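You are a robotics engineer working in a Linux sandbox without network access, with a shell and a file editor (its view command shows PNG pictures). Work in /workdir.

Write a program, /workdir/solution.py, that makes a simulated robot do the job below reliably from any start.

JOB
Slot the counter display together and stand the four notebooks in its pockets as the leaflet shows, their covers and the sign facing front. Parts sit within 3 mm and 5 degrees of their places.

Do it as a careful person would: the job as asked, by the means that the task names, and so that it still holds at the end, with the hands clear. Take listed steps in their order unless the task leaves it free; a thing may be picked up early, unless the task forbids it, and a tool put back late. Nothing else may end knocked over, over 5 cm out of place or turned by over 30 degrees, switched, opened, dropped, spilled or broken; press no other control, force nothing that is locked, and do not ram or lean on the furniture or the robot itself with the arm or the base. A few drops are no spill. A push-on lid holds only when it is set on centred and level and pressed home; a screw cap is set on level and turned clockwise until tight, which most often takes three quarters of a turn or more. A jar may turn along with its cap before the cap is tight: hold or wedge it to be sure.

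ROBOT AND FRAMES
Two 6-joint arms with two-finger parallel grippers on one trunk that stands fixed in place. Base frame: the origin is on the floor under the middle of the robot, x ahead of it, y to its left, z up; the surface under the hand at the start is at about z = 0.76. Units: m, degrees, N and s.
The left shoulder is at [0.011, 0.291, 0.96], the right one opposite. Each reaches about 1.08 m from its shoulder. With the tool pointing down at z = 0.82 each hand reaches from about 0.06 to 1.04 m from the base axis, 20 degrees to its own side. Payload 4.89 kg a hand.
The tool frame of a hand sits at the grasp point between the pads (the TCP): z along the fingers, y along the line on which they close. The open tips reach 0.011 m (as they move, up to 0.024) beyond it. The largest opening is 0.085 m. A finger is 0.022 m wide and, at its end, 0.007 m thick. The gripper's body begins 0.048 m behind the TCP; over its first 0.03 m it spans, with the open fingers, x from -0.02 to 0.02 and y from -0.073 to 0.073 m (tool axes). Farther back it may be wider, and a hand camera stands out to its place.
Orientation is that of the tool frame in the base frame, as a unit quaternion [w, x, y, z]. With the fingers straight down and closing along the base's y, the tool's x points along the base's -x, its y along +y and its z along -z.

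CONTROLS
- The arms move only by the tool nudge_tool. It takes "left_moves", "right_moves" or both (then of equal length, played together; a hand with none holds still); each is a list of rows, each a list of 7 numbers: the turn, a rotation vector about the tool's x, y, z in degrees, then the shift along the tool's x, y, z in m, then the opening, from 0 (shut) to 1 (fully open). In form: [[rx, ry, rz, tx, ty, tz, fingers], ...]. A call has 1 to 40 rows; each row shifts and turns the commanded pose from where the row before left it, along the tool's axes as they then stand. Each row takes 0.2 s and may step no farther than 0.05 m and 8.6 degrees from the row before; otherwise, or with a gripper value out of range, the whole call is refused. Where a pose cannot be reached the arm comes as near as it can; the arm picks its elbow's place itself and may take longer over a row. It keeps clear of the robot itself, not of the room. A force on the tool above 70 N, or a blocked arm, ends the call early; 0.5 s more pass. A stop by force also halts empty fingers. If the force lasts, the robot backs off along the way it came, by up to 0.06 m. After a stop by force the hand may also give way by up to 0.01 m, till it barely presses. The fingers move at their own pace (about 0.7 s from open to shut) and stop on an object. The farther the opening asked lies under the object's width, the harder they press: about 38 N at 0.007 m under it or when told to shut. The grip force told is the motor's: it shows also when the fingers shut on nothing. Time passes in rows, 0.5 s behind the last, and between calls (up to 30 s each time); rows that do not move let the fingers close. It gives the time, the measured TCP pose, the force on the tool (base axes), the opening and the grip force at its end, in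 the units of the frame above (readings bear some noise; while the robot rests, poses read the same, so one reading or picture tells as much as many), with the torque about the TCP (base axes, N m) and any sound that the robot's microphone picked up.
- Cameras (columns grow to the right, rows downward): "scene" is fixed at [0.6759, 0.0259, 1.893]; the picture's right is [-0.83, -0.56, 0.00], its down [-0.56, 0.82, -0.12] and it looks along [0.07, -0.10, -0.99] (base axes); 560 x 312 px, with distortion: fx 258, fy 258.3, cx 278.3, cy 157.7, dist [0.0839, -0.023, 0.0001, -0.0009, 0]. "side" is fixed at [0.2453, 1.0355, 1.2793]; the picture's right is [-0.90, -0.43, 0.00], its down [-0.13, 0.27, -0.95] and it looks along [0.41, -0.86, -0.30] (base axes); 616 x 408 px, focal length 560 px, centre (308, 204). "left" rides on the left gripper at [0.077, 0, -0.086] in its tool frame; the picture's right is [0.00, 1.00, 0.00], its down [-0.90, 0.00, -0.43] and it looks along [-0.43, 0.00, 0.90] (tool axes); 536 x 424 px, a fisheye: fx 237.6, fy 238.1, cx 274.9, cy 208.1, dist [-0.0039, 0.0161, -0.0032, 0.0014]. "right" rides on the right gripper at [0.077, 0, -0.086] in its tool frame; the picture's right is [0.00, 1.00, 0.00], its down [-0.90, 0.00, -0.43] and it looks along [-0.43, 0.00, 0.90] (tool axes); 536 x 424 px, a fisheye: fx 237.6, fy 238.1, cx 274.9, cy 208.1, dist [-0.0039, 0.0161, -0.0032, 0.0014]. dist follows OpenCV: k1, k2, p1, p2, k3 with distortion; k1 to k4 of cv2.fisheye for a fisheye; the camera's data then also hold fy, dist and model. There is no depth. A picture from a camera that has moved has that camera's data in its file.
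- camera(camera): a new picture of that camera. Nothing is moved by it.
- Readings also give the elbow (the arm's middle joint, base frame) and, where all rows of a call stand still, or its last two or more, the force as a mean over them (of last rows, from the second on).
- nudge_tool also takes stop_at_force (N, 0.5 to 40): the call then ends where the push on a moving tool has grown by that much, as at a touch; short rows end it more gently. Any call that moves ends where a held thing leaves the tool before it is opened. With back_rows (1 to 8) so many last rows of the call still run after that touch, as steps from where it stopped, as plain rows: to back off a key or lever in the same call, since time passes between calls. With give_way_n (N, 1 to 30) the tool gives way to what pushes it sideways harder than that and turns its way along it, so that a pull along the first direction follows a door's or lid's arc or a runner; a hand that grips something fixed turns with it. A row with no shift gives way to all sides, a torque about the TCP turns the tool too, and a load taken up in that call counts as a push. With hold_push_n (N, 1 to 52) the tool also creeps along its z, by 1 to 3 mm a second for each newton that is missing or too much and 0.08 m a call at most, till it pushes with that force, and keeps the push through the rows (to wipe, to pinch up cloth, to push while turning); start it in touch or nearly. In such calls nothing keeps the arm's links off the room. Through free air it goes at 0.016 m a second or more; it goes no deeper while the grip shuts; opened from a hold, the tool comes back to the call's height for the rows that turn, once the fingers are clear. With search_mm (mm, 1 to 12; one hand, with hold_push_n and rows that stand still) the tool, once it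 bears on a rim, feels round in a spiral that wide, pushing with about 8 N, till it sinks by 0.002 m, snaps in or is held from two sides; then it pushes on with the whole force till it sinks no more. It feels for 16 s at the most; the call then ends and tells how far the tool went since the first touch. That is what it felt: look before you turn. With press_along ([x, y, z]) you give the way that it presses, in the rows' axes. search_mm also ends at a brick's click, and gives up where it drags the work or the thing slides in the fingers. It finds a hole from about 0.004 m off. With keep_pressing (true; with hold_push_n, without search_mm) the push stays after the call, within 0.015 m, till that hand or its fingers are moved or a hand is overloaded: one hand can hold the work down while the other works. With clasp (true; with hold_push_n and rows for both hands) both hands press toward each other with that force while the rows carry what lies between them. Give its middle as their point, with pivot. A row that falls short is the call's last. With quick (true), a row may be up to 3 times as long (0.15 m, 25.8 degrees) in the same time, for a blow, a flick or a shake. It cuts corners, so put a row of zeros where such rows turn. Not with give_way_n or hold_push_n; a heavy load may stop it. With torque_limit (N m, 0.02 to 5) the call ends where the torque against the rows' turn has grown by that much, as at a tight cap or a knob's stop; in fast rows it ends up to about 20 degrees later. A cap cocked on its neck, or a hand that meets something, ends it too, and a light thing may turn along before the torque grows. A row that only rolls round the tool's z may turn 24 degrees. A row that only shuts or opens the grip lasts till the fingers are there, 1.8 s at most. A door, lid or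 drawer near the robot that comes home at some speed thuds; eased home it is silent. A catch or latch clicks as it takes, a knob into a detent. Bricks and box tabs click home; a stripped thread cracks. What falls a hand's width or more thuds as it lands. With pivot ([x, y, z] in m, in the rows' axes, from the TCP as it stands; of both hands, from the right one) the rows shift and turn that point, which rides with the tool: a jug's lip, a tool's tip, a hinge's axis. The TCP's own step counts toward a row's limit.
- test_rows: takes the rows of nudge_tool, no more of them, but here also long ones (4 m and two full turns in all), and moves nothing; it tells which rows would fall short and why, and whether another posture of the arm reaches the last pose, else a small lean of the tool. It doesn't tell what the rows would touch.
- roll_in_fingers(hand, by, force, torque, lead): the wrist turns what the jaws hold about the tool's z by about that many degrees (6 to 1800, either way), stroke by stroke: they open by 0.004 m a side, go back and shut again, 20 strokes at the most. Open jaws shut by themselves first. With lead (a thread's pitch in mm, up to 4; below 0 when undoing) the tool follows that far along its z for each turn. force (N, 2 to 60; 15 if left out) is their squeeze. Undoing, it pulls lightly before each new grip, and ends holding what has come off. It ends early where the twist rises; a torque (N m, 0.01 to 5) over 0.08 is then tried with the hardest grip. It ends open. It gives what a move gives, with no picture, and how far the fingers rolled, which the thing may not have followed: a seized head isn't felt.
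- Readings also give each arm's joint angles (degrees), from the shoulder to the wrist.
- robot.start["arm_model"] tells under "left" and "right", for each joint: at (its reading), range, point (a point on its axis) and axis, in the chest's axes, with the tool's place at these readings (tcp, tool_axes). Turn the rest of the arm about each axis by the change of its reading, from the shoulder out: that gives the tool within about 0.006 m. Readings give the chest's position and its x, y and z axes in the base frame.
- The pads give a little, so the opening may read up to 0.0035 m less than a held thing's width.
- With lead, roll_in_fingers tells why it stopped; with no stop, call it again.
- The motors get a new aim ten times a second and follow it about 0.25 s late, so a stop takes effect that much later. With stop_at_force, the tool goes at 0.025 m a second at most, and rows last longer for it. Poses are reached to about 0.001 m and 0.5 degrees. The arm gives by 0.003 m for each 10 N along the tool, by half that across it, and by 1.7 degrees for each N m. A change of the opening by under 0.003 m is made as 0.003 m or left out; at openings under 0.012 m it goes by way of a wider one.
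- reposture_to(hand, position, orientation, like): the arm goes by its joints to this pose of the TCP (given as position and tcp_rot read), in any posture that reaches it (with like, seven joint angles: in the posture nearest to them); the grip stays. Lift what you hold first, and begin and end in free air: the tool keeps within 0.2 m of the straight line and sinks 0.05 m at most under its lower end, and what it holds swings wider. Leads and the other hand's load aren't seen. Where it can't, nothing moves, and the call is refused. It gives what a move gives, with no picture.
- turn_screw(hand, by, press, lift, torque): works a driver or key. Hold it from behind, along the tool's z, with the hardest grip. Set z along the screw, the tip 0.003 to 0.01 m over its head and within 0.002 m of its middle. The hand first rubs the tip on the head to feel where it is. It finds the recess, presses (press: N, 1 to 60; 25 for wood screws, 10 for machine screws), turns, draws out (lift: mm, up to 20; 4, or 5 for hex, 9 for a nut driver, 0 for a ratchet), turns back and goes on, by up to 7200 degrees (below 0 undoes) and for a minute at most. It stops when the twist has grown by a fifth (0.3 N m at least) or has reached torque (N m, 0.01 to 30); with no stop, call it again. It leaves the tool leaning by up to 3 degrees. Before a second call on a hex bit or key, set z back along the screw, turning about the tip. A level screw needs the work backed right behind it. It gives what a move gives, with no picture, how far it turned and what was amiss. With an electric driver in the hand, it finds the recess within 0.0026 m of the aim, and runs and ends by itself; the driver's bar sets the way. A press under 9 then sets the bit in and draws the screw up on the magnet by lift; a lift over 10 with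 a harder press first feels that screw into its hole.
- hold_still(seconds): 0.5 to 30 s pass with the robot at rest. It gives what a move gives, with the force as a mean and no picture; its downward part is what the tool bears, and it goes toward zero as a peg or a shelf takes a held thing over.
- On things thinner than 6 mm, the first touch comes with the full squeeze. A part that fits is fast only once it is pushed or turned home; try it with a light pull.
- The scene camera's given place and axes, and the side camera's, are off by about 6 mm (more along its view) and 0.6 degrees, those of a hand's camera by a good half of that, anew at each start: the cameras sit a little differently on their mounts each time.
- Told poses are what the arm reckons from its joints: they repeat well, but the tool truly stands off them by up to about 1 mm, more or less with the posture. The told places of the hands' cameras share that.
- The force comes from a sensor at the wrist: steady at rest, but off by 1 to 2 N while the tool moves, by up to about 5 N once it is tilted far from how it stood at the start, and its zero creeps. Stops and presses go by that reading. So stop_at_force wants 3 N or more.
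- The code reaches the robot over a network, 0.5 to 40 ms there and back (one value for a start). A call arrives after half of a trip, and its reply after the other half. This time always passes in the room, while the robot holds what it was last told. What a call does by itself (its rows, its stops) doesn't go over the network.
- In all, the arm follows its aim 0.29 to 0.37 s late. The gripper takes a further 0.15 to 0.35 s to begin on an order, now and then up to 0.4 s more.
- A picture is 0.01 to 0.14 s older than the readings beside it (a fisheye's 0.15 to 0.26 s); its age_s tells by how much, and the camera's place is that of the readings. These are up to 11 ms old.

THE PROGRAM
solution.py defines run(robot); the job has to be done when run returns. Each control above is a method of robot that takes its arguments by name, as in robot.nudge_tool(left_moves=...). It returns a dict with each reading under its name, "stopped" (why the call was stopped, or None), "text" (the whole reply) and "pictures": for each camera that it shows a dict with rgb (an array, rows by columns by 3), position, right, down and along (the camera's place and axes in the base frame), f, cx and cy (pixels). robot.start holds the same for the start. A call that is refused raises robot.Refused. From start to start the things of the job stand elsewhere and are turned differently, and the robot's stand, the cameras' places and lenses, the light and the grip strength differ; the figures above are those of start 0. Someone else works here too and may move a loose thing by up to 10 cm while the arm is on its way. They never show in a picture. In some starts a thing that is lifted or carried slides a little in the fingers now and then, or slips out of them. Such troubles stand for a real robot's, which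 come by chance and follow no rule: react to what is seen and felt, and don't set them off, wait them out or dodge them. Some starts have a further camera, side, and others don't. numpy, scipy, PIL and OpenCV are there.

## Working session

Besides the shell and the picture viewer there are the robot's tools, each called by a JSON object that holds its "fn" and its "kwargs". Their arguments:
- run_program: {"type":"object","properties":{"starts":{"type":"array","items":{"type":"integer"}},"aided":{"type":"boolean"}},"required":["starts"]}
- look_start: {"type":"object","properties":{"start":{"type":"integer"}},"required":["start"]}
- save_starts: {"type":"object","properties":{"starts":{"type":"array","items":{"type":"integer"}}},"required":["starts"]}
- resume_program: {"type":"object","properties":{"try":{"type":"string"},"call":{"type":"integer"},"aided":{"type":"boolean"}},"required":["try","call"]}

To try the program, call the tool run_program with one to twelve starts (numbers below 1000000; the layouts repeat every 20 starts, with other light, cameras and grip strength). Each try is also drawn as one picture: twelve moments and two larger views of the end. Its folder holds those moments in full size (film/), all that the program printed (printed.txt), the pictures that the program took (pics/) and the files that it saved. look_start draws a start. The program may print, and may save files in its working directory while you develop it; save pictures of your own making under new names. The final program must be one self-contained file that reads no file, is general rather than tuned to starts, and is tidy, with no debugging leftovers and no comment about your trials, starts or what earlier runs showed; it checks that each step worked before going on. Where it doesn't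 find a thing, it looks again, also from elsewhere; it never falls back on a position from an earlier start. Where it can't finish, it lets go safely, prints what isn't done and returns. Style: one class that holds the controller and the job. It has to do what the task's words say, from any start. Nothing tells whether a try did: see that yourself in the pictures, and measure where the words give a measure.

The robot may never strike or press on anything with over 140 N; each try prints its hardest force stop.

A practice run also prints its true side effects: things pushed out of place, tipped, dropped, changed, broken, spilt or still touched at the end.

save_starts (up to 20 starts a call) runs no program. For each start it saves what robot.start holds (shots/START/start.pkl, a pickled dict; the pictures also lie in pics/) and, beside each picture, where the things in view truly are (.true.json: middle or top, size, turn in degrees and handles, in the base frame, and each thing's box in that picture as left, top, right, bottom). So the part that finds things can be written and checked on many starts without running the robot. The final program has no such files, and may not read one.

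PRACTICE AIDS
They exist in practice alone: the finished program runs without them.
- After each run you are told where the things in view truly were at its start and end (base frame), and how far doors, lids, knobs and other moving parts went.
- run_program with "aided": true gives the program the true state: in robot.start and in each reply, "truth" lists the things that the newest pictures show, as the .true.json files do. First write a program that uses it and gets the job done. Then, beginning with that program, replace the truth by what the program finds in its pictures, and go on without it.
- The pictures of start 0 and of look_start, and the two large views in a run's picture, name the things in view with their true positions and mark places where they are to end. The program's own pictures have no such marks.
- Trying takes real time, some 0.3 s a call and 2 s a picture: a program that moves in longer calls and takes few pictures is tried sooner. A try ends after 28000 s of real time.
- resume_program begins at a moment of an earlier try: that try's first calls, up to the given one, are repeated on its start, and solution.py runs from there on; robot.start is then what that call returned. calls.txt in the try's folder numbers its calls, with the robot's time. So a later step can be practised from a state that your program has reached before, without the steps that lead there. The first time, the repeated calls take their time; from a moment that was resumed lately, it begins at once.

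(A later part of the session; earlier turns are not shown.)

View /workdir/v/show.png

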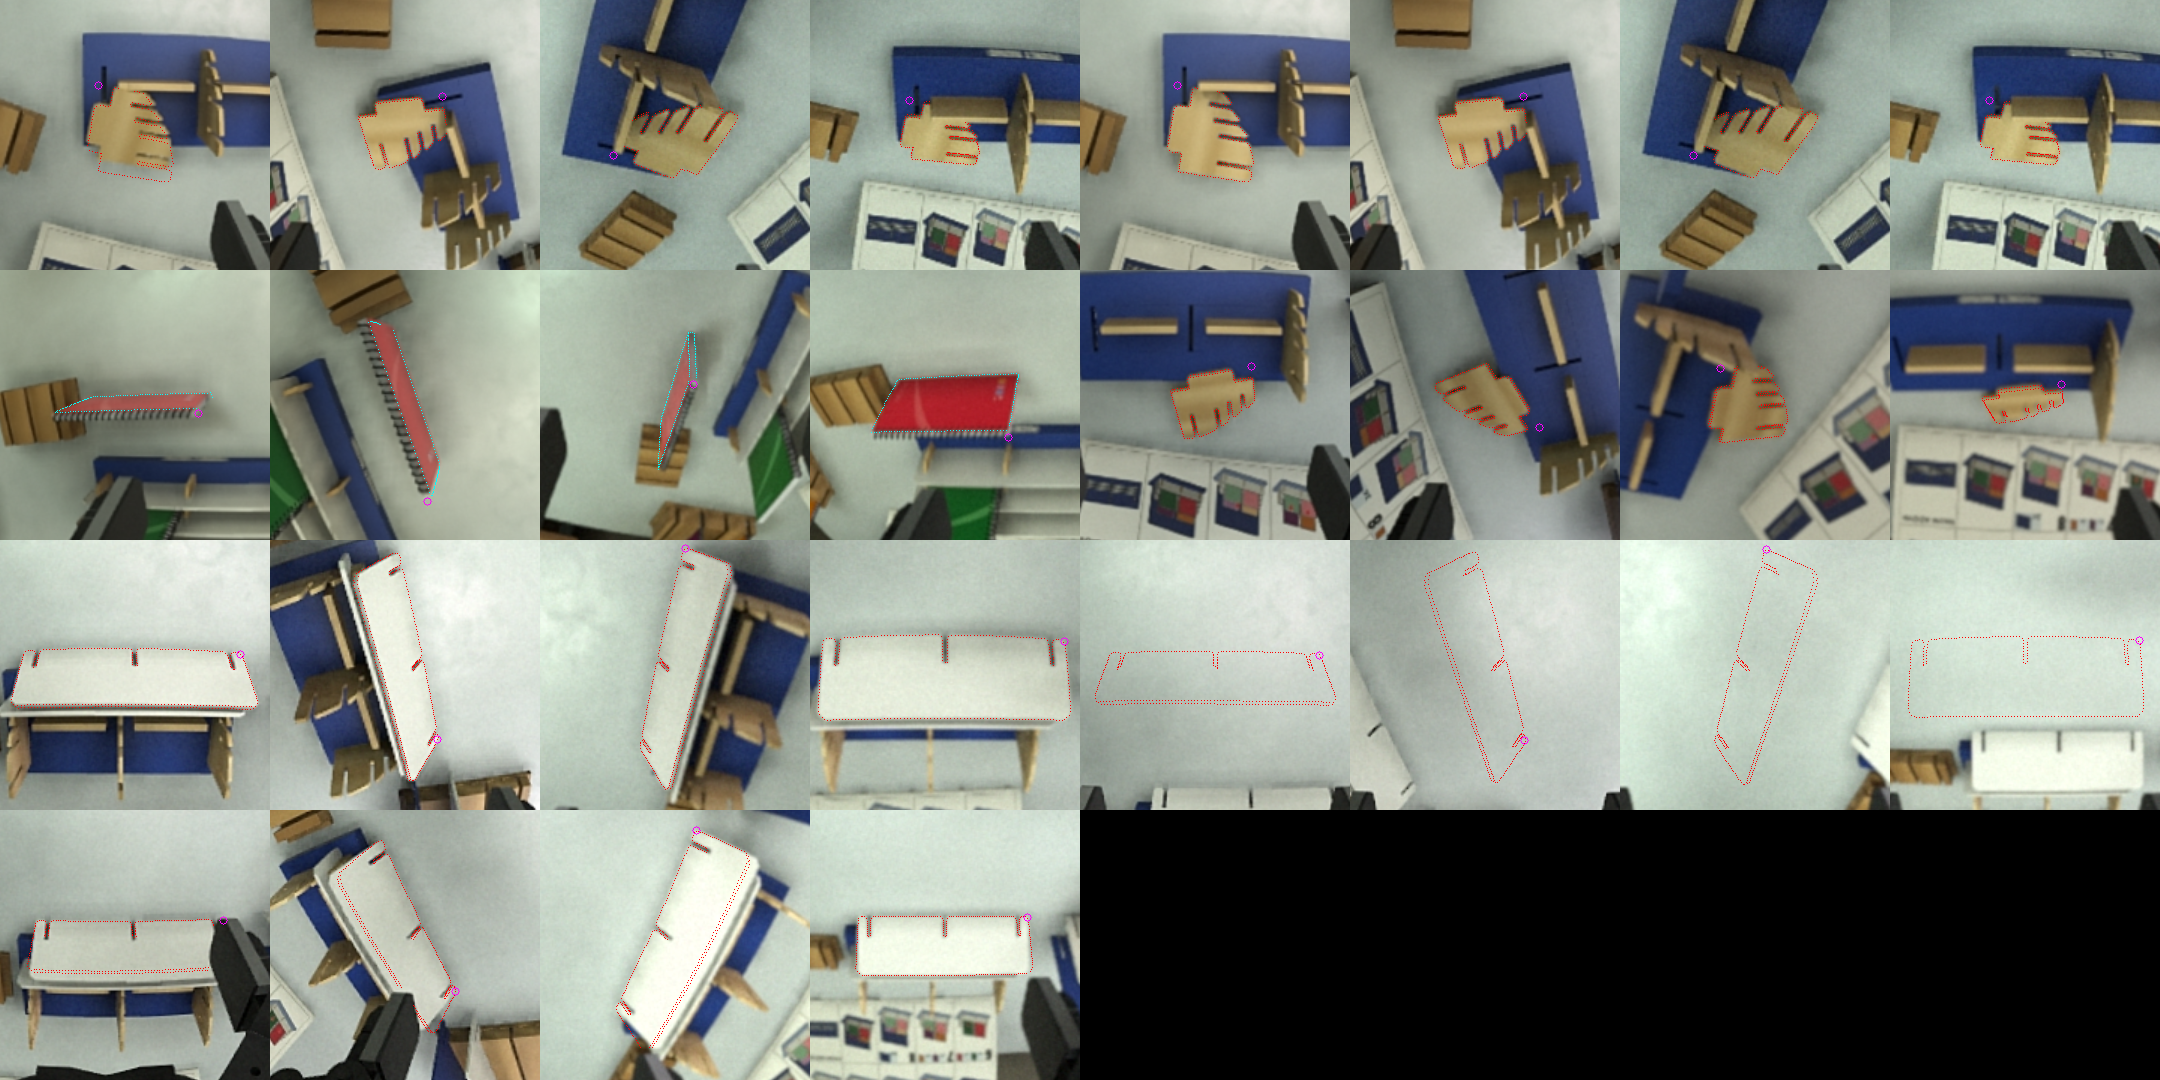

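```bash
cd /workdir && cp -r src src_026 && wc -l src/*.py && cat src/a_geo.py src/b_robot.py
```

```text
   291 src/a_geo.py
   241 src/b_robot.py
   380 src/c_vis.py
   549 src/d_ctl.py
   677 src/e_job.py
   286 src/z_dbg.py
  2424 total
"""Slot the counter display together and stand the four notebooks in its pockets.

The kit is modelled as extruded outlines. The hand cameras are calibrated on the display's
base; racks and parts are found by their colours and measured by their edges. One hand
sets each part while the other watches, and every step is checked in new pictures.
"""
from functools import lru_cache
from itertools import islice, product
from types import SimpleNamespace as Record

import cv2
import numpy as np
from scipy.spatial.distance import cdist
from scipy.spatial.transform import Rotation

MM = 0.001
DEG = np.pi / 180
HANDS = ("left", "right")
OTHER = {"left": "right", "right": "left"}
SIDE = {"left": 1, "right": -1}
TABLE = 0.76
FULL_GAP = 0.0853
FINGER_ROOM = 13 * MM
UP = np.array([0.0, 0.0, 1.0])


# ---------------------------------------------------------------- poses

def frame(place=(0, 0, 0), axes=None):
    pose = np.eye(4)
    pose[:3, 3] = place
    if axes is not None:
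        pose[:3, :3] = axes
    return pose


def shift(x=0.0, y=0.0, z=0.0):
    return frame((x, y, z))


def turn(axis, degrees):
    return frame(axes=Rotation.from_euler(axis, degrees, degrees=True).as_matrix())


def inverse(pose):
    return np.linalg.inv(pose)


def carry(pose, points):
    """Points moved by a pose, or by each pose of a stack."""
    if pose.ndim == 3:
        return points @ pose[:, :3, :3].transpose(0, 2, 1) + pose[:, None, :3, 3]
    return np.asarray(points) @ pose[:3, :3].T + pose[:3, 3]


def to_pose(step):
    """Pose (or stack of poses) from shifts followed by rotation vectors."""
    step = np.asarray(step, float)
    pose = np.zeros(step.shape[:-1] + (4, 4))
    pose[..., :3, :3] = Rotation.from_rotvec(step[..., 3:]).as_matrix()
    pose[..., :3, 3] = step[..., :3]
    pose[..., 3, 3] = 1
    return pose


def to_step(pose):
    return np.r_[pose[:3, 3], Rotation.from_matrix(pose[:3, :3]).as_rotvec()]


def apart(first, second):
    """Distance (m) and angle (degrees) between two poses."""
    step = to_step(inverse(first) @ second)
    return np.linalg.norm(step[:3]), np.linalg.norm(step[3:]) / DEG


def turned(poses, pose):
    """Angles (radians) by which each pose of a stack is turned from one pose."""
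    return np.arccos(np.clip((np.sum(poses[:, :3, :3] * pose[:3, :3], (1, 2)) - 1) / 2, -1, 1))


def between(first, second, share):
    return first @ to_pose(to_step(inverse(first) @ second) * share)


def unit(vectors):
    return vectors / (np.linalg.norm(vectors, axis=-1, keepdims=True) + 1e-12)


def spread(shifts, turns):
    """Six standard deviations from mm and degrees."""
    return np.r_[np.broadcast_to(shifts, 3) * MM, np.broadcast_to(turns, 3) * DEG]


def lattice(*axes):
    return np.stack(np.meshgrid(*axes, indexing="ij"), -1).reshape(-1, len(axes))


def around(limit, step):
    count = int(round(limit / step))
    return np.arange(-count, count + 1) * step


def middles(low, high, step):
    count = max(1, int(round((high - low) / step)))
    return low + (np.arange(count) + 0.5) * (high - low) / count


DOWN = frame(axes=np.diag([-1.0, 1.0, -1.0]))
STILL = np.eye(4)[None]


# ---------------------------------------------------------------- shapes

CELL = 0.25 * MM
RIM = 12


def solid(outline, y0, y1):
    """An outline in x and z (counter-clockwise) extruded along y, with its distance field."""
    low, high = outline.min(0), outline.max(0)
    field = None
    if len(outline) > 4:
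        size = np.ceil((high - low) / CELL).astype(int) + 2 * RIM + 1
        mask = np.zeros(size[::-1], np.uint8)
        cv2.fillPoly(mask, [np.round((outline - low) / CELL).astype(np.int32) + RIM], 1)
        outside = cv2.distanceTransform(1 - mask, cv2.DIST_L2, 5)
        field = (outside - np.maximum(cv2.distanceTransform(mask, cv2.DIST_L2, 5) - 1, 0)) * CELL
    return Record(low=np.array([low[0], y0, low[1]]), high=np.array([high[0], y1, high[1]]),
                  field=field)


def outline_distance(block, x, z):
    rows, columns = block.field.shape
    column = np.clip((x - block.low[0]) / CELL + RIM + 0.5, 0, columns - 1).astype(int)
    row = np.clip((z - block.low[2]) / CELL + RIM + 0.5, 0, rows - 1).astype(int)
    return block.field[row, column]


def solid_distance(block, points):
    beyond = np.maximum(block.low - points, points - block.high)
    flat = np.maximum(beyond[..., 0], beyond[..., 2])
    if block.field is not None:
        flat = np.maximum(flat, outline_distance(block, points[..., 0], points[..., 2]))
    corner = np.hypot(np.maximum(beyond[..., 0], 0), np.maximum(beyond[..., 2], 0))
    flat = np.where(flat > 0, np.maximum(flat, corner), flat)
    across = beyond[..., 1]
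    return (np.hypot(np.maximum(flat, 0), np.maximum(across, 0))
            + np.minimum(np.maximum(flat, across), 0))


def edge_samples(start, end, normal, other_normal, step=3 * MM):
    """Rows of point, direction and the two faces' normals along one edge."""
    start, end = np.asarray(start, float), np.asarray(end, float)
    length = np.linalg.norm(end - start)
    way = (end - start) / length
    return [[start + way * along, way, normal, other_normal]
            for along in middles(0.5 * MM, length - 0.5 * MM, step)]


def prism(outline_mm, y0_mm, y1_mm, colour, rim_colour=None):
    """A shape: solids, samples along the edges, and coloured samples on the faces."""
    outline, y0, y1 = np.array(outline_mm, float) * MM, y0_mm * MM, y1_mm * MM
    block = solid(outline, y0, y1)
    block.colour = colour
    corners = np.insert(outline, 1, 0, axis=1)
    ways = unit(np.roll(corners, -1, 0) - corners)
    outward = np.stack([ways[:, 2], ways[:, 1], -ways[:, 0]], 1)
    across = np.array([0.0, 1.0, 0.0])
    step = 5 * MM
    edges, skin, colours = [], [], []
    for i, (a, b) in enumerate(zip(corners, np.roll(corners, -1, 0))):
        edges += edge_samples(a + y0 * across, b + y0 * across, outward[i], -across)
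        edges += edge_samples(a + y1 * across, b + y1 * across, outward[i], across)
        if outward[i] @ ways[i - 1] > 0.3:
            edges += edge_samples(a + y0 * across, a + y1 * across, outward[i], outward[i - 1])
        for along, y in lattice(middles(0, np.linalg.norm(b - a), step), middles(y0, y1, step)):
            skin.append([a + along * ways[i] + y * across, outward[i]])
            colours.append(rim_colour or colour)
    for x, z in lattice(middles(block.low[0], block.high[0], step),
                        middles(block.low[2], block.high[2], step)):
        if block.field is None or outline_distance(block, x, z) < -MM:
            skin += [[(x, y0, z), -across], [(x, y1, z), across]]
            colours += [colour, colour]
    return Record(solids=[block], low=block.low, high=block.high, edges=np.array(edges),
                  skin=np.array(skin), colours=np.array(colours), two_tone=rim_colour is not None,
                  prints=[])


def box(x, y, z, colour, rim_colour=None):
    return prism([(x[0], z[0]), (x[1], z[0]), (x[1], z[1]), (x[0], z[1])], *y, colour, rim_colour)


def patch(x, y, z):
    """Points on a printed patch of a face."""
    return lattice(middles(*x, 2), [y], middles(*z, 2)) * MM


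def joined(*shapes):
    return Record(solids=[block for shape in shapes for block in shape.solids],
                  low=np.min([shape.low for shape in shapes], 0),
                  high=np.max([shape.high for shape in shapes], 0),
                  edges=np.concatenate([shape.edges for shape in shapes]),
                  skin=np.concatenate([shape.skin for shape in shapes]),
                  colours=np.concatenate([shape.colours for shape in shapes]), two_tone=False)


# ---------------------------------------------------------------- the kit (mm)

BASE_TOP = 20
RISER_TOP = 50
TAB = 16
HALF_SLOT = 2.3
CHEEK_PLACES = (103, 0, -103)
CHEEK_SLOTS = {"low panel": (-32, 20), "medium panel": (-16, 28), "tall panel": (0, 36),
               "sign": (30, 40)}
PANEL_HEIGHTS = {"low panel": 55, "medium panel": 80, "tall panel": 105, "sign": 225}
# A little ahead of its pocket's middle a notebook has no room to stay leaning.
POCKETS = {"green": (-24.25, -51.5, BASE_TOP), "red": (-24.25, 51.5, BASE_TOP),
           "purple": (-8.25, -51.5, RISER_TOP), "orange": (-8.25, 51.5, RISER_TOP)}
RACK_FLOOR = 8


def base_shape():
    shape = joined(box((-60, 60), (-125, 125), (0, BASE_TOP), "blue"),
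                   box((-11.8, -4.2), (14.5, 88.5), (BASE_TOP, RISER_TOP), "wood"),
                   box((-11.8, -4.2), (-88.5, -14.5), (BASE_TOP, RISER_TOP), "wood"))
    slots = []
    for y in CHEEK_PLACES:
        corners = MM * np.array([(-25.3, y - HALF_SLOT, BASE_TOP), (25.3, y - HALF_SLOT, BASE_TOP),
                                 (25.3, y + HALF_SLOT, BASE_TOP), (-25.3, y + HALF_SLOT, BASE_TOP)])
        for a, b in zip(corners, np.roll(corners, -1, 0)):
            slots += edge_samples(a, b, UP, UP)
    shape.edges = np.concatenate([shape.edges[shape.edges[:, 0, 2] > 5 * MM], slots])
    return shape


def cheek_shape():
    def top(x):
        return min(96, 50 + 0.762 * (x + 46))

    outline = [(-46, TAB), (-25, TAB), (-25, 4), (-22.5, 0), (22.5, 0), (25, 4), (25, TAB),
               (46, TAB), (46, 92), (44, 96)]
    for x, depth in reversed(CHEEK_SLOTS.values()):
        back, front = x + HALF_SLOT, x - HALF_SLOT
        outline += [(back + 2, top(back)), (back, top(back) - 4), (back, TAB + depth),
                    (front, TAB + depth), (front, top(front) - 4), (front - 2, top(front))]
    return prism(outline + [(-44, 50), (-46, 46)], -2, 2, "wood")


def panel_shape(name):
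    height, depth = PANEL_HEIGHTS[name], CHEEK_SLOTS[name][1]
    outline = [(-118, 4), (-116, 0)]
    for x in sorted(CHEEK_PLACES):
        left, right = x - HALF_SLOT, x + HALF_SLOT
        outline += [(left - 2, 0), (left, 4), (left, depth), (right, depth), (right, 4),
                    (right + 2, 0)]
    outline += [(116, 0), (118, 4), (118, height - 6), (112, height), (-112, height),
                (-118, height - 6)]
    shape = prism(outline, -2, 2, "blue" if name == "sign" else "white")
    shape.prints = [patch((-90, 10), -2, (186, 210))] if name == "sign" else []
    return shape


def notebook_shape(colour):
    """A notebook; on the left its covers end within the spiral."""
    shape = box((-47, 47), (-3.5, 3.5), (0, 146), colour, "white")
    spine = [edge_samples((-41.5 * MM, 3.5 * MM * side, 0), (-41.5 * MM, 3.5 * MM * side, 0.146),
                          (0, side, 0), (0, side, 0)) for side in (-1, 1)]
    shape.edges = np.concatenate([shape.edges[shape.edges[:, 0, 0] > -38 * MM], *spine])
    shape.colours[shape.skin[:, 0, 0] < -38 * MM] = "any"
    shape.prints = [patch((2, 38), -3.5, (11, 21)), patch((-22, 28), 3.5, (113, 129)),
                    patch((-44, -38), -3.5, (8, 138)), patch((-44, -38), 3.5, (8, 138))]
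    return shape


def leaflet_shape():
    """The leaning leaflet on its foot; only its face is looked for."""
    shape = prism([(0, 0), (200, 0), (156, 268), (152, 270), (0, 6)], -210, 210, "cream")
    face = np.array([-0.866, 0.0, 0.5])
    shape.edges = shape.edges[(shape.edges[:, 2:] @ face).max(1) > 0.99]
    on_face = np.nonzero(shape.skin[:, 1] @ face > 0.99)[0][::3]
    shape.skin, shape.colours = shape.skin[on_face], shape.colours[on_face]
    return shape


def rack_shape(half_width, half_length, height, seats, half_gap):
    """A wooden floor with blocks between the seats."""
    walls = [seats[0] - 15] + [y + s * half_gap for y in seats for s in (-1, 1)] + [seats[-1] + 15]
    floor = box((-half_width, half_width), (-half_length, half_length), (0, RACK_FLOOR), "wood")
    return joined(floor, *[box((-half_width, half_width), ends, (RACK_FLOOR, height), "wood")
                           for ends in zip(walls[::2], walls[1::2])])


# ---------------------------------------------------------------- the robot's body

NOWHERE = np.array([[0.0, 0.0, -9.0, 0.0]])
LEVERS = np.array([0.8, 0.7, 0.5, 0.35, 0.3, 0.15])


def finger_tip(gap):
    """How far the finger tips reach beyond the TCP at this opening."""
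    return -0.033 + np.sqrt(0.0575 ** 2 - (gap / 2 - 0.0057) ** 2)


@lru_cache(maxsize=None)
def gripper_balls(gap):
    """The hand with its camera as balls (x, y, z, radius) in the tool frame."""
    tip, pad = finger_tip(gap), gap / 2
    knuckle = np.array([pad + 0.0075, tip - 0.0445])
    hinge = knuckle + (0.018, -0.0065)
    swing = 0.8 * (1 - gap / FULL_GAP) - 0.12
    crank = np.array([0.0306 + 0.0317 * np.cos(swing), -0.0835 + 0.0317 * np.sin(swing)])
    links = [((pad + 0.0037, tip - 0.0037), (pad + 0.0037, tip - 0.034), 0.011, 0.0042),
             ((pad + 0.007, tip - 0.011), knuckle + (0.005, 0), 0.0085, 0.005),
             (knuckle, hinge, 0.0135, 0.0075),
             ((0.0132, -0.0775), knuckle, 0.0195, 0.0068),
             (hinge, crank, 0.0135, 0.0075),
             ((0.0306, -0.0835), crank, 0.0135, 0.0095)]
    balls = []
    for start, end, half_width, radius in links:
        count = int(np.linalg.norm(np.subtract(end, start)) / (1.3 * radius)) + 2
        inner = half_width - 0.8 * radius
        for y, z in np.linspace(start, end, count):
            for x in np.linspace(-inner, inner, int(2 * inner / (1.4 * radius)) + 2):
                balls += [(x, y, z, radius), (x, -y, z, radius)]
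    balls += [(0.029 * np.cos(a), 0.029 * np.sin(a), -0.071, 0.012) for a in np.arange(16) * np.pi / 8]
    balls.append((0, 0, -0.085, 0.027))
    balls += [(0, 0, z, 0.042) for z in (-0.108, -0.125, -0.15)]
    balls += [(-0.03, 0, -0.125, 0.032), (0.055, 0, -0.115, 0.015), (0.086, 0, -0.104, 0.027)]
    return np.array(balls)


def arm_geometry(model, chest):
    """Joint axes and link sizes of an arm with three parallel joints between two others."""
    used = [i for i, axis in enumerate(model["axis"]) if np.linalg.norm(axis) > 0.5]
    points = carry(chest, np.array(model["point"])[used])
    axes = unit(np.array(model["axis"])[used] @ chest[:3, :3].T)
    u, _, v = np.linalg.svd(np.array(model["tool_axes"]).T)
    tool = chest @ frame(model["tcp"], u @ v)
    normal = axes[1]
    wrist = points[5] + tool[:3, 2] * ((points[4] - points[5]) @ tool[:3, 2])
    in_plane = np.eye(3) - np.outer(normal, normal)
    upper, lower = in_plane @ (points[2] - points[1]), in_plane @ (points[3] - points[2])
    return Record(used=used, points=points, axes=axes, tool=tool, upper=upper, lower=lower,
                  at=np.array(model["at"])[used] * DEG, limits=np.array(model["range"])[used] * DEG,
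                  wrist=wrist, hand=(tool[:3, 3] - wrist) @ tool[:3, 2],
                  offset=(wrist - points[0]) @ normal, knuckle=(wrist - points[3]) @ axes[4])


def forward(arm, joints):
    """Tool poses and the links' balls for a stack of joint angles."""
    pose = np.tile(np.eye(4), (len(joints), 1, 1))
    stages = []
    for i in range(6):
        step = to_pose(np.outer(joints[:, i] - arm.at[i], np.r_[0, 0, 0, arm.axes[i]]))
        step[:, :3, 3] = arm.points[i] - step[:, :3, :3] @ arm.points[i]
        pose = pose @ step
        stages.append(pose)
    point, normal, down = arm.points, arm.axes[1], arm.tool[:3, 2]
    outward = normal * np.sign(arm.offset)
    elbow = point[1] + arm.upper
    links = [(1, point[1], elbow, 7, 0.065), (2, elbow, point[2], 2, 0.07),
             (2, point[2], point[3], 8, 0.05),
             (2, point[3] - 0.03 * outward, point[4], 4, 0.052),
             (3, point[4] - 0.025 * np.sign(arm.knuckle) * arm.axes[4], arm.wrist, 4, 0.052),
             (4, arm.wrist - 0.025 * down, arm.wrist + 0.06 * down, 3, 0.052)]
    balls = [np.concatenate([carry(stages[stage], np.linspace(a, b, count)),
                             np.full((len(joints), count, 1), radius)], 2)
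             for stage, a, b, count, radius in links]
    return pose @ arm.tool, np.concatenate(balls, 1)


def angle_about(axis, first, second):
    along = np.sum(first * axis, -1) * np.sum(second * axis, -1)
    return np.arctan2(np.sum(np.cross(first, second) * axis, -1),
                      np.sum(first * second, -1) - along)


def spun(axis, angles, vectors):
    return Rotation.from_rotvec(axis * angles[:, None]).apply(vectors)


def solve_joints(arm, poses):
    """Joint angles (in the posture of the start) for a stack of tool poses, and their ease.

    The ease is the least distance, in degrees, from a joint's limit or a singular posture;
    it is negative where the pose is out of reach."""
    axes, down = arm.axes, poses[:, :3, 2]
    wrist = poses[:, :3, 3] - arm.hand * down

    def heading(place):
        offset = place - arm.points[0]
        radius = np.linalg.norm(np.cross(offset, axes[0]), axis=-1)
        side = np.sign(np.cross(axes[0], arm.lower) @ axes[1])
        return (angle_about(axes[0], arm.wrist - arm.points[0], offset)
                - side * np.arcsin(np.clip(arm.offset / radius, -1, 1)))

    pan = heading(wrist) - heading(arm.wrist)
    wrist = spun(axes[0], -pan, wrist - arm.points[0]) + arm.points[0]
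    down, across = spun(axes[0], -pan, down), spun(axes[0], -pan, poses[:, :3, 0])
    normal, down0 = axes[1], arm.tool[:3, 2]
    swivel = unit(np.cross(normal, down)) * np.sign(np.cross(normal, down0) @ axes[4])
    reach = wrist - arm.knuckle * swivel - arm.points[1]
    reach -= np.outer(reach @ normal, normal)
    a, b = np.linalg.norm(arm.upper), np.linalg.norm(arm.lower)
    cosine = (np.sum(reach ** 2, 1) - a * a - b * b) / (2 * a * b)
    bend0 = angle_about(axes[2], arm.upper, arm.lower)
    bend = np.sign(bend0) * np.arccos(np.clip(cosine, -1, 1)) - bend0
    lift = angle_about(normal, arm.upper + spun(axes[2], bend, arm.lower), reach)
    pitch = angle_about(normal, axes[4], swivel)
    nod = (pitch - lift - bend * (axes[2] @ normal)) * (axes[3] @ normal)
    down, across = spun(normal, -pitch, down), spun(normal, -pitch, across)
    wag = angle_about(axes[4], down0, down)
    roll = angle_about(axes[5], arm.tool[:3, 0], spun(axes[4], -wag, across))
    centre = arm.limits.mean(1)
    joints = arm.at + np.stack([pan, lift, bend, nod, wag, roll], 1)
    joints = (joints - centre + np.pi) % (2 * np.pi) - np.pi + centre
    ease = np.minimum(joints - arm.limits[:, 0], arm.limits[:, 1] - joints).min(1) / DEG
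    ease = np.minimum(ease, np.arccos(np.abs(np.cos(joints[:, 4]))) / DEG - 12)
    return joints, np.where(cosine < 1, ease, -1)


def placed(poses, balls):
    """Balls carried by a pose or by a stack of poses."""
    centres = carry(poses, balls[:, :3])
    return np.concatenate([centres, np.broadcast_to(balls[:, 3:], centres.shape[:-1] + (1,))], -1)


def plate_balls(shape, radius):
    """Balls along a plate's rim, and fewer on its faces."""
    rim = shape.skin[np.abs(shape.skin[:, 1, 1]) < 0.5, 0]
    return np.insert(np.concatenate([rim[::2], shape.skin[::23, 0]]), 3, radius, 1)


def body_clearance(balls, body, far=0.06):
    """The least distance to a body, up to far, from a set of balls or from each of a stack."""
    local = carry(inverse(body.pose), balls[..., :3])
    beyond = np.maximum(body.shape.low - local, local - body.shape.high)
    near = np.maximum(np.maximum(beyond[..., 0], beyond[..., 1]), beyond[..., 2]) - balls[..., 3] < far
    room = np.full(near.shape, far)
    if near.any():
        distances = [solid_distance(block, local[near]) for block in body.shape.solids]
        room[near] = np.minimum(far, np.min(distances, 0) - balls[near][:, 3])
    return room.min(-1)


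def ball_clearance(balls, others, far=0.06):
    """The least distance to other balls, up to far, from a set of balls or from each of a stack."""
    def near(first, second):
        low, high = (second[:, :3] - second[:, 3:]).min(0), (second[:, :3] + second[:, 3:]).max(0)
        return np.maximum(low - first[..., :3], first[..., :3] - high).max(-1) - first[..., 3] < far

    room = np.full(balls.shape[:-1], far)
    others = others[near(others, balls.reshape(-1, 4))]
    close = near(balls, others) if len(others) else False
    if np.any(close):
        distances = (cdist(balls[close][:, :3], others[:, :3]) - others[:, 3]).min(1)
        room[close] = np.minimum(far, distances - balls[close][:, 3])
    return room.min(-1)


def find_way(start, goal, samples, free_between):
    """Corners of a free way between two sets of joint angles, grown from both ends; or None."""
    trees = [[start]], [[goal]]
    for sample in samples:
        chains = [min(tree, key=lambda chain: np.linalg.norm((chain[-1] - sample) * LEVERS))
                  for tree in trees]
        linked = [free_between(chain[-1], sample) for chain in chains]
        if all(linked):
            way = chains[0] + [sample] + chains[1][::-1]
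            for i in 2 * list(range(len(way) - 2, 0, -1)):
                if i < len(way) - 1 and free_between(way[i - 1], way[i + 1]):
                    del way[i]
            return way
        for tree, chain, link in zip(trees, chains, linked):
            if link:
                tree.append(chain + [sample])
    return None


def face_grasps(shape):
    """Tool poses, in a plate's frame, that pinch its faces; those on the middle of its top cost least."""
    block = shape.solids[0]
    size = block.high - block.low
    step = 6 * MM if size[0] < 0.1 else 10 * MM
    spots = lattice(around(block.high[0] + step, step), block.high[2] + 8 * MM
                    - np.arange(0, size[2] + 16 * MM, 4 * MM))
    pad = np.insert(lattice(middles(-0.011, 0.011, 4 * MM), middles(-0.0135, 0.024, 4 * MM)), 1, 0, 1)
    palm = np.array([(x, 0, -0.056) for x in around(0.04, 0.01)]
                    + [(x, 0, -0.068) for x in around(0.036, 0.012) + 0.084])
    poses, costs = [], []
    for lean, flip in lattice(np.arange(-180, 180, 15), (0, 180)):
        tools = np.tile(turn("y", lean) @ DOWN @ turn("z", flip), (len(spots), 1, 1))
        tools[:, [0, 2], 3] = spots
        share = np.mean(solid_distance(block, carry(tools, pad)) < 0, 1)
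        free = solid_distance(block, carry(tools, palm)).min(1) > 5 * MM
        entry = solid_distance(block, carry(tools, np.array([[0, 0, -0.012]])))[:, 0] > -8 * MM
        cost = 3 * np.maximum(0, 0.65 - share) + 0.5 * (abs(lean) * DEG + np.abs(spots[:, 0]) / block.high[0])
        keep = free & entry & (share > 0.33)
        poses.append(tools[keep])
        costs.append(cost[keep])
    return Record(poses=np.concatenate(poses), costs=np.concatenate(costs), width=size[1],
                  opening=size[1] + FINGER_ROOM, sink=0.0)


def edge_grasps(shape):
    """Tool poses that bring the open finger tips to a face of a plate, beside two opposite edges.

    From there they sink past the edges. Only a cheek's tab and a low enough panel fit between them."""
    if shape.high[0] < 0.046 + CELL:
        width, across, spots = 0.05, 0, [(0, 0, z * MM) for z in (4, 1)]
    else:
        width, across = shape.high[2], 90
        spots = [(x * MM, 0, width / 2) for x in (-80, -60, -40, 40, 60, 80) if width < FULL_GAP - 4 * MM]
    opening = min(FULL_GAP, width + FINGER_ROOM)
    options = lattice(range(len(spots)), (-90, 90), (-90, 90), around(30, 10))
    poses = [frame(spots[int(spot)]) @ turn("y", across) @ turn("x", face) @ turn("z", flip)
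             @ shift(z=-shape.high[1]) @ turn("y", lean) @ shift(z=-finger_tip(opening))
             for spot, face, flip, lean in options]
    return Record(poses=np.reshape(poses, (-1, 4, 4)), costs=np.abs(options[:, 3]) / 30, width=width,
                  opening=opening, sink=8 * MM)


def tip_pose(lean, yaw, toward):
    """A shut hand that leans away from a thing which lies along x, before (1) or behind (-1) it.

    The tip's corner nearest to the thing is at the origin; with the thing before it, the hand is
    raised till its lowest corner is level with the origin."""
    tool = turn("y", -toward * lean) @ turn("z", yaw) @ DOWN
    corners = carry(tool, lattice((-0.011, 0.011), (-0.0075, 0.0075), [finger_tip(0)]))
    x, _, z = corners[np.argmax(toward * corners[:, 0])]
    return shift(-x, 0, -(corners[:, 2].min() if toward > 0 else z)) @ tool
```

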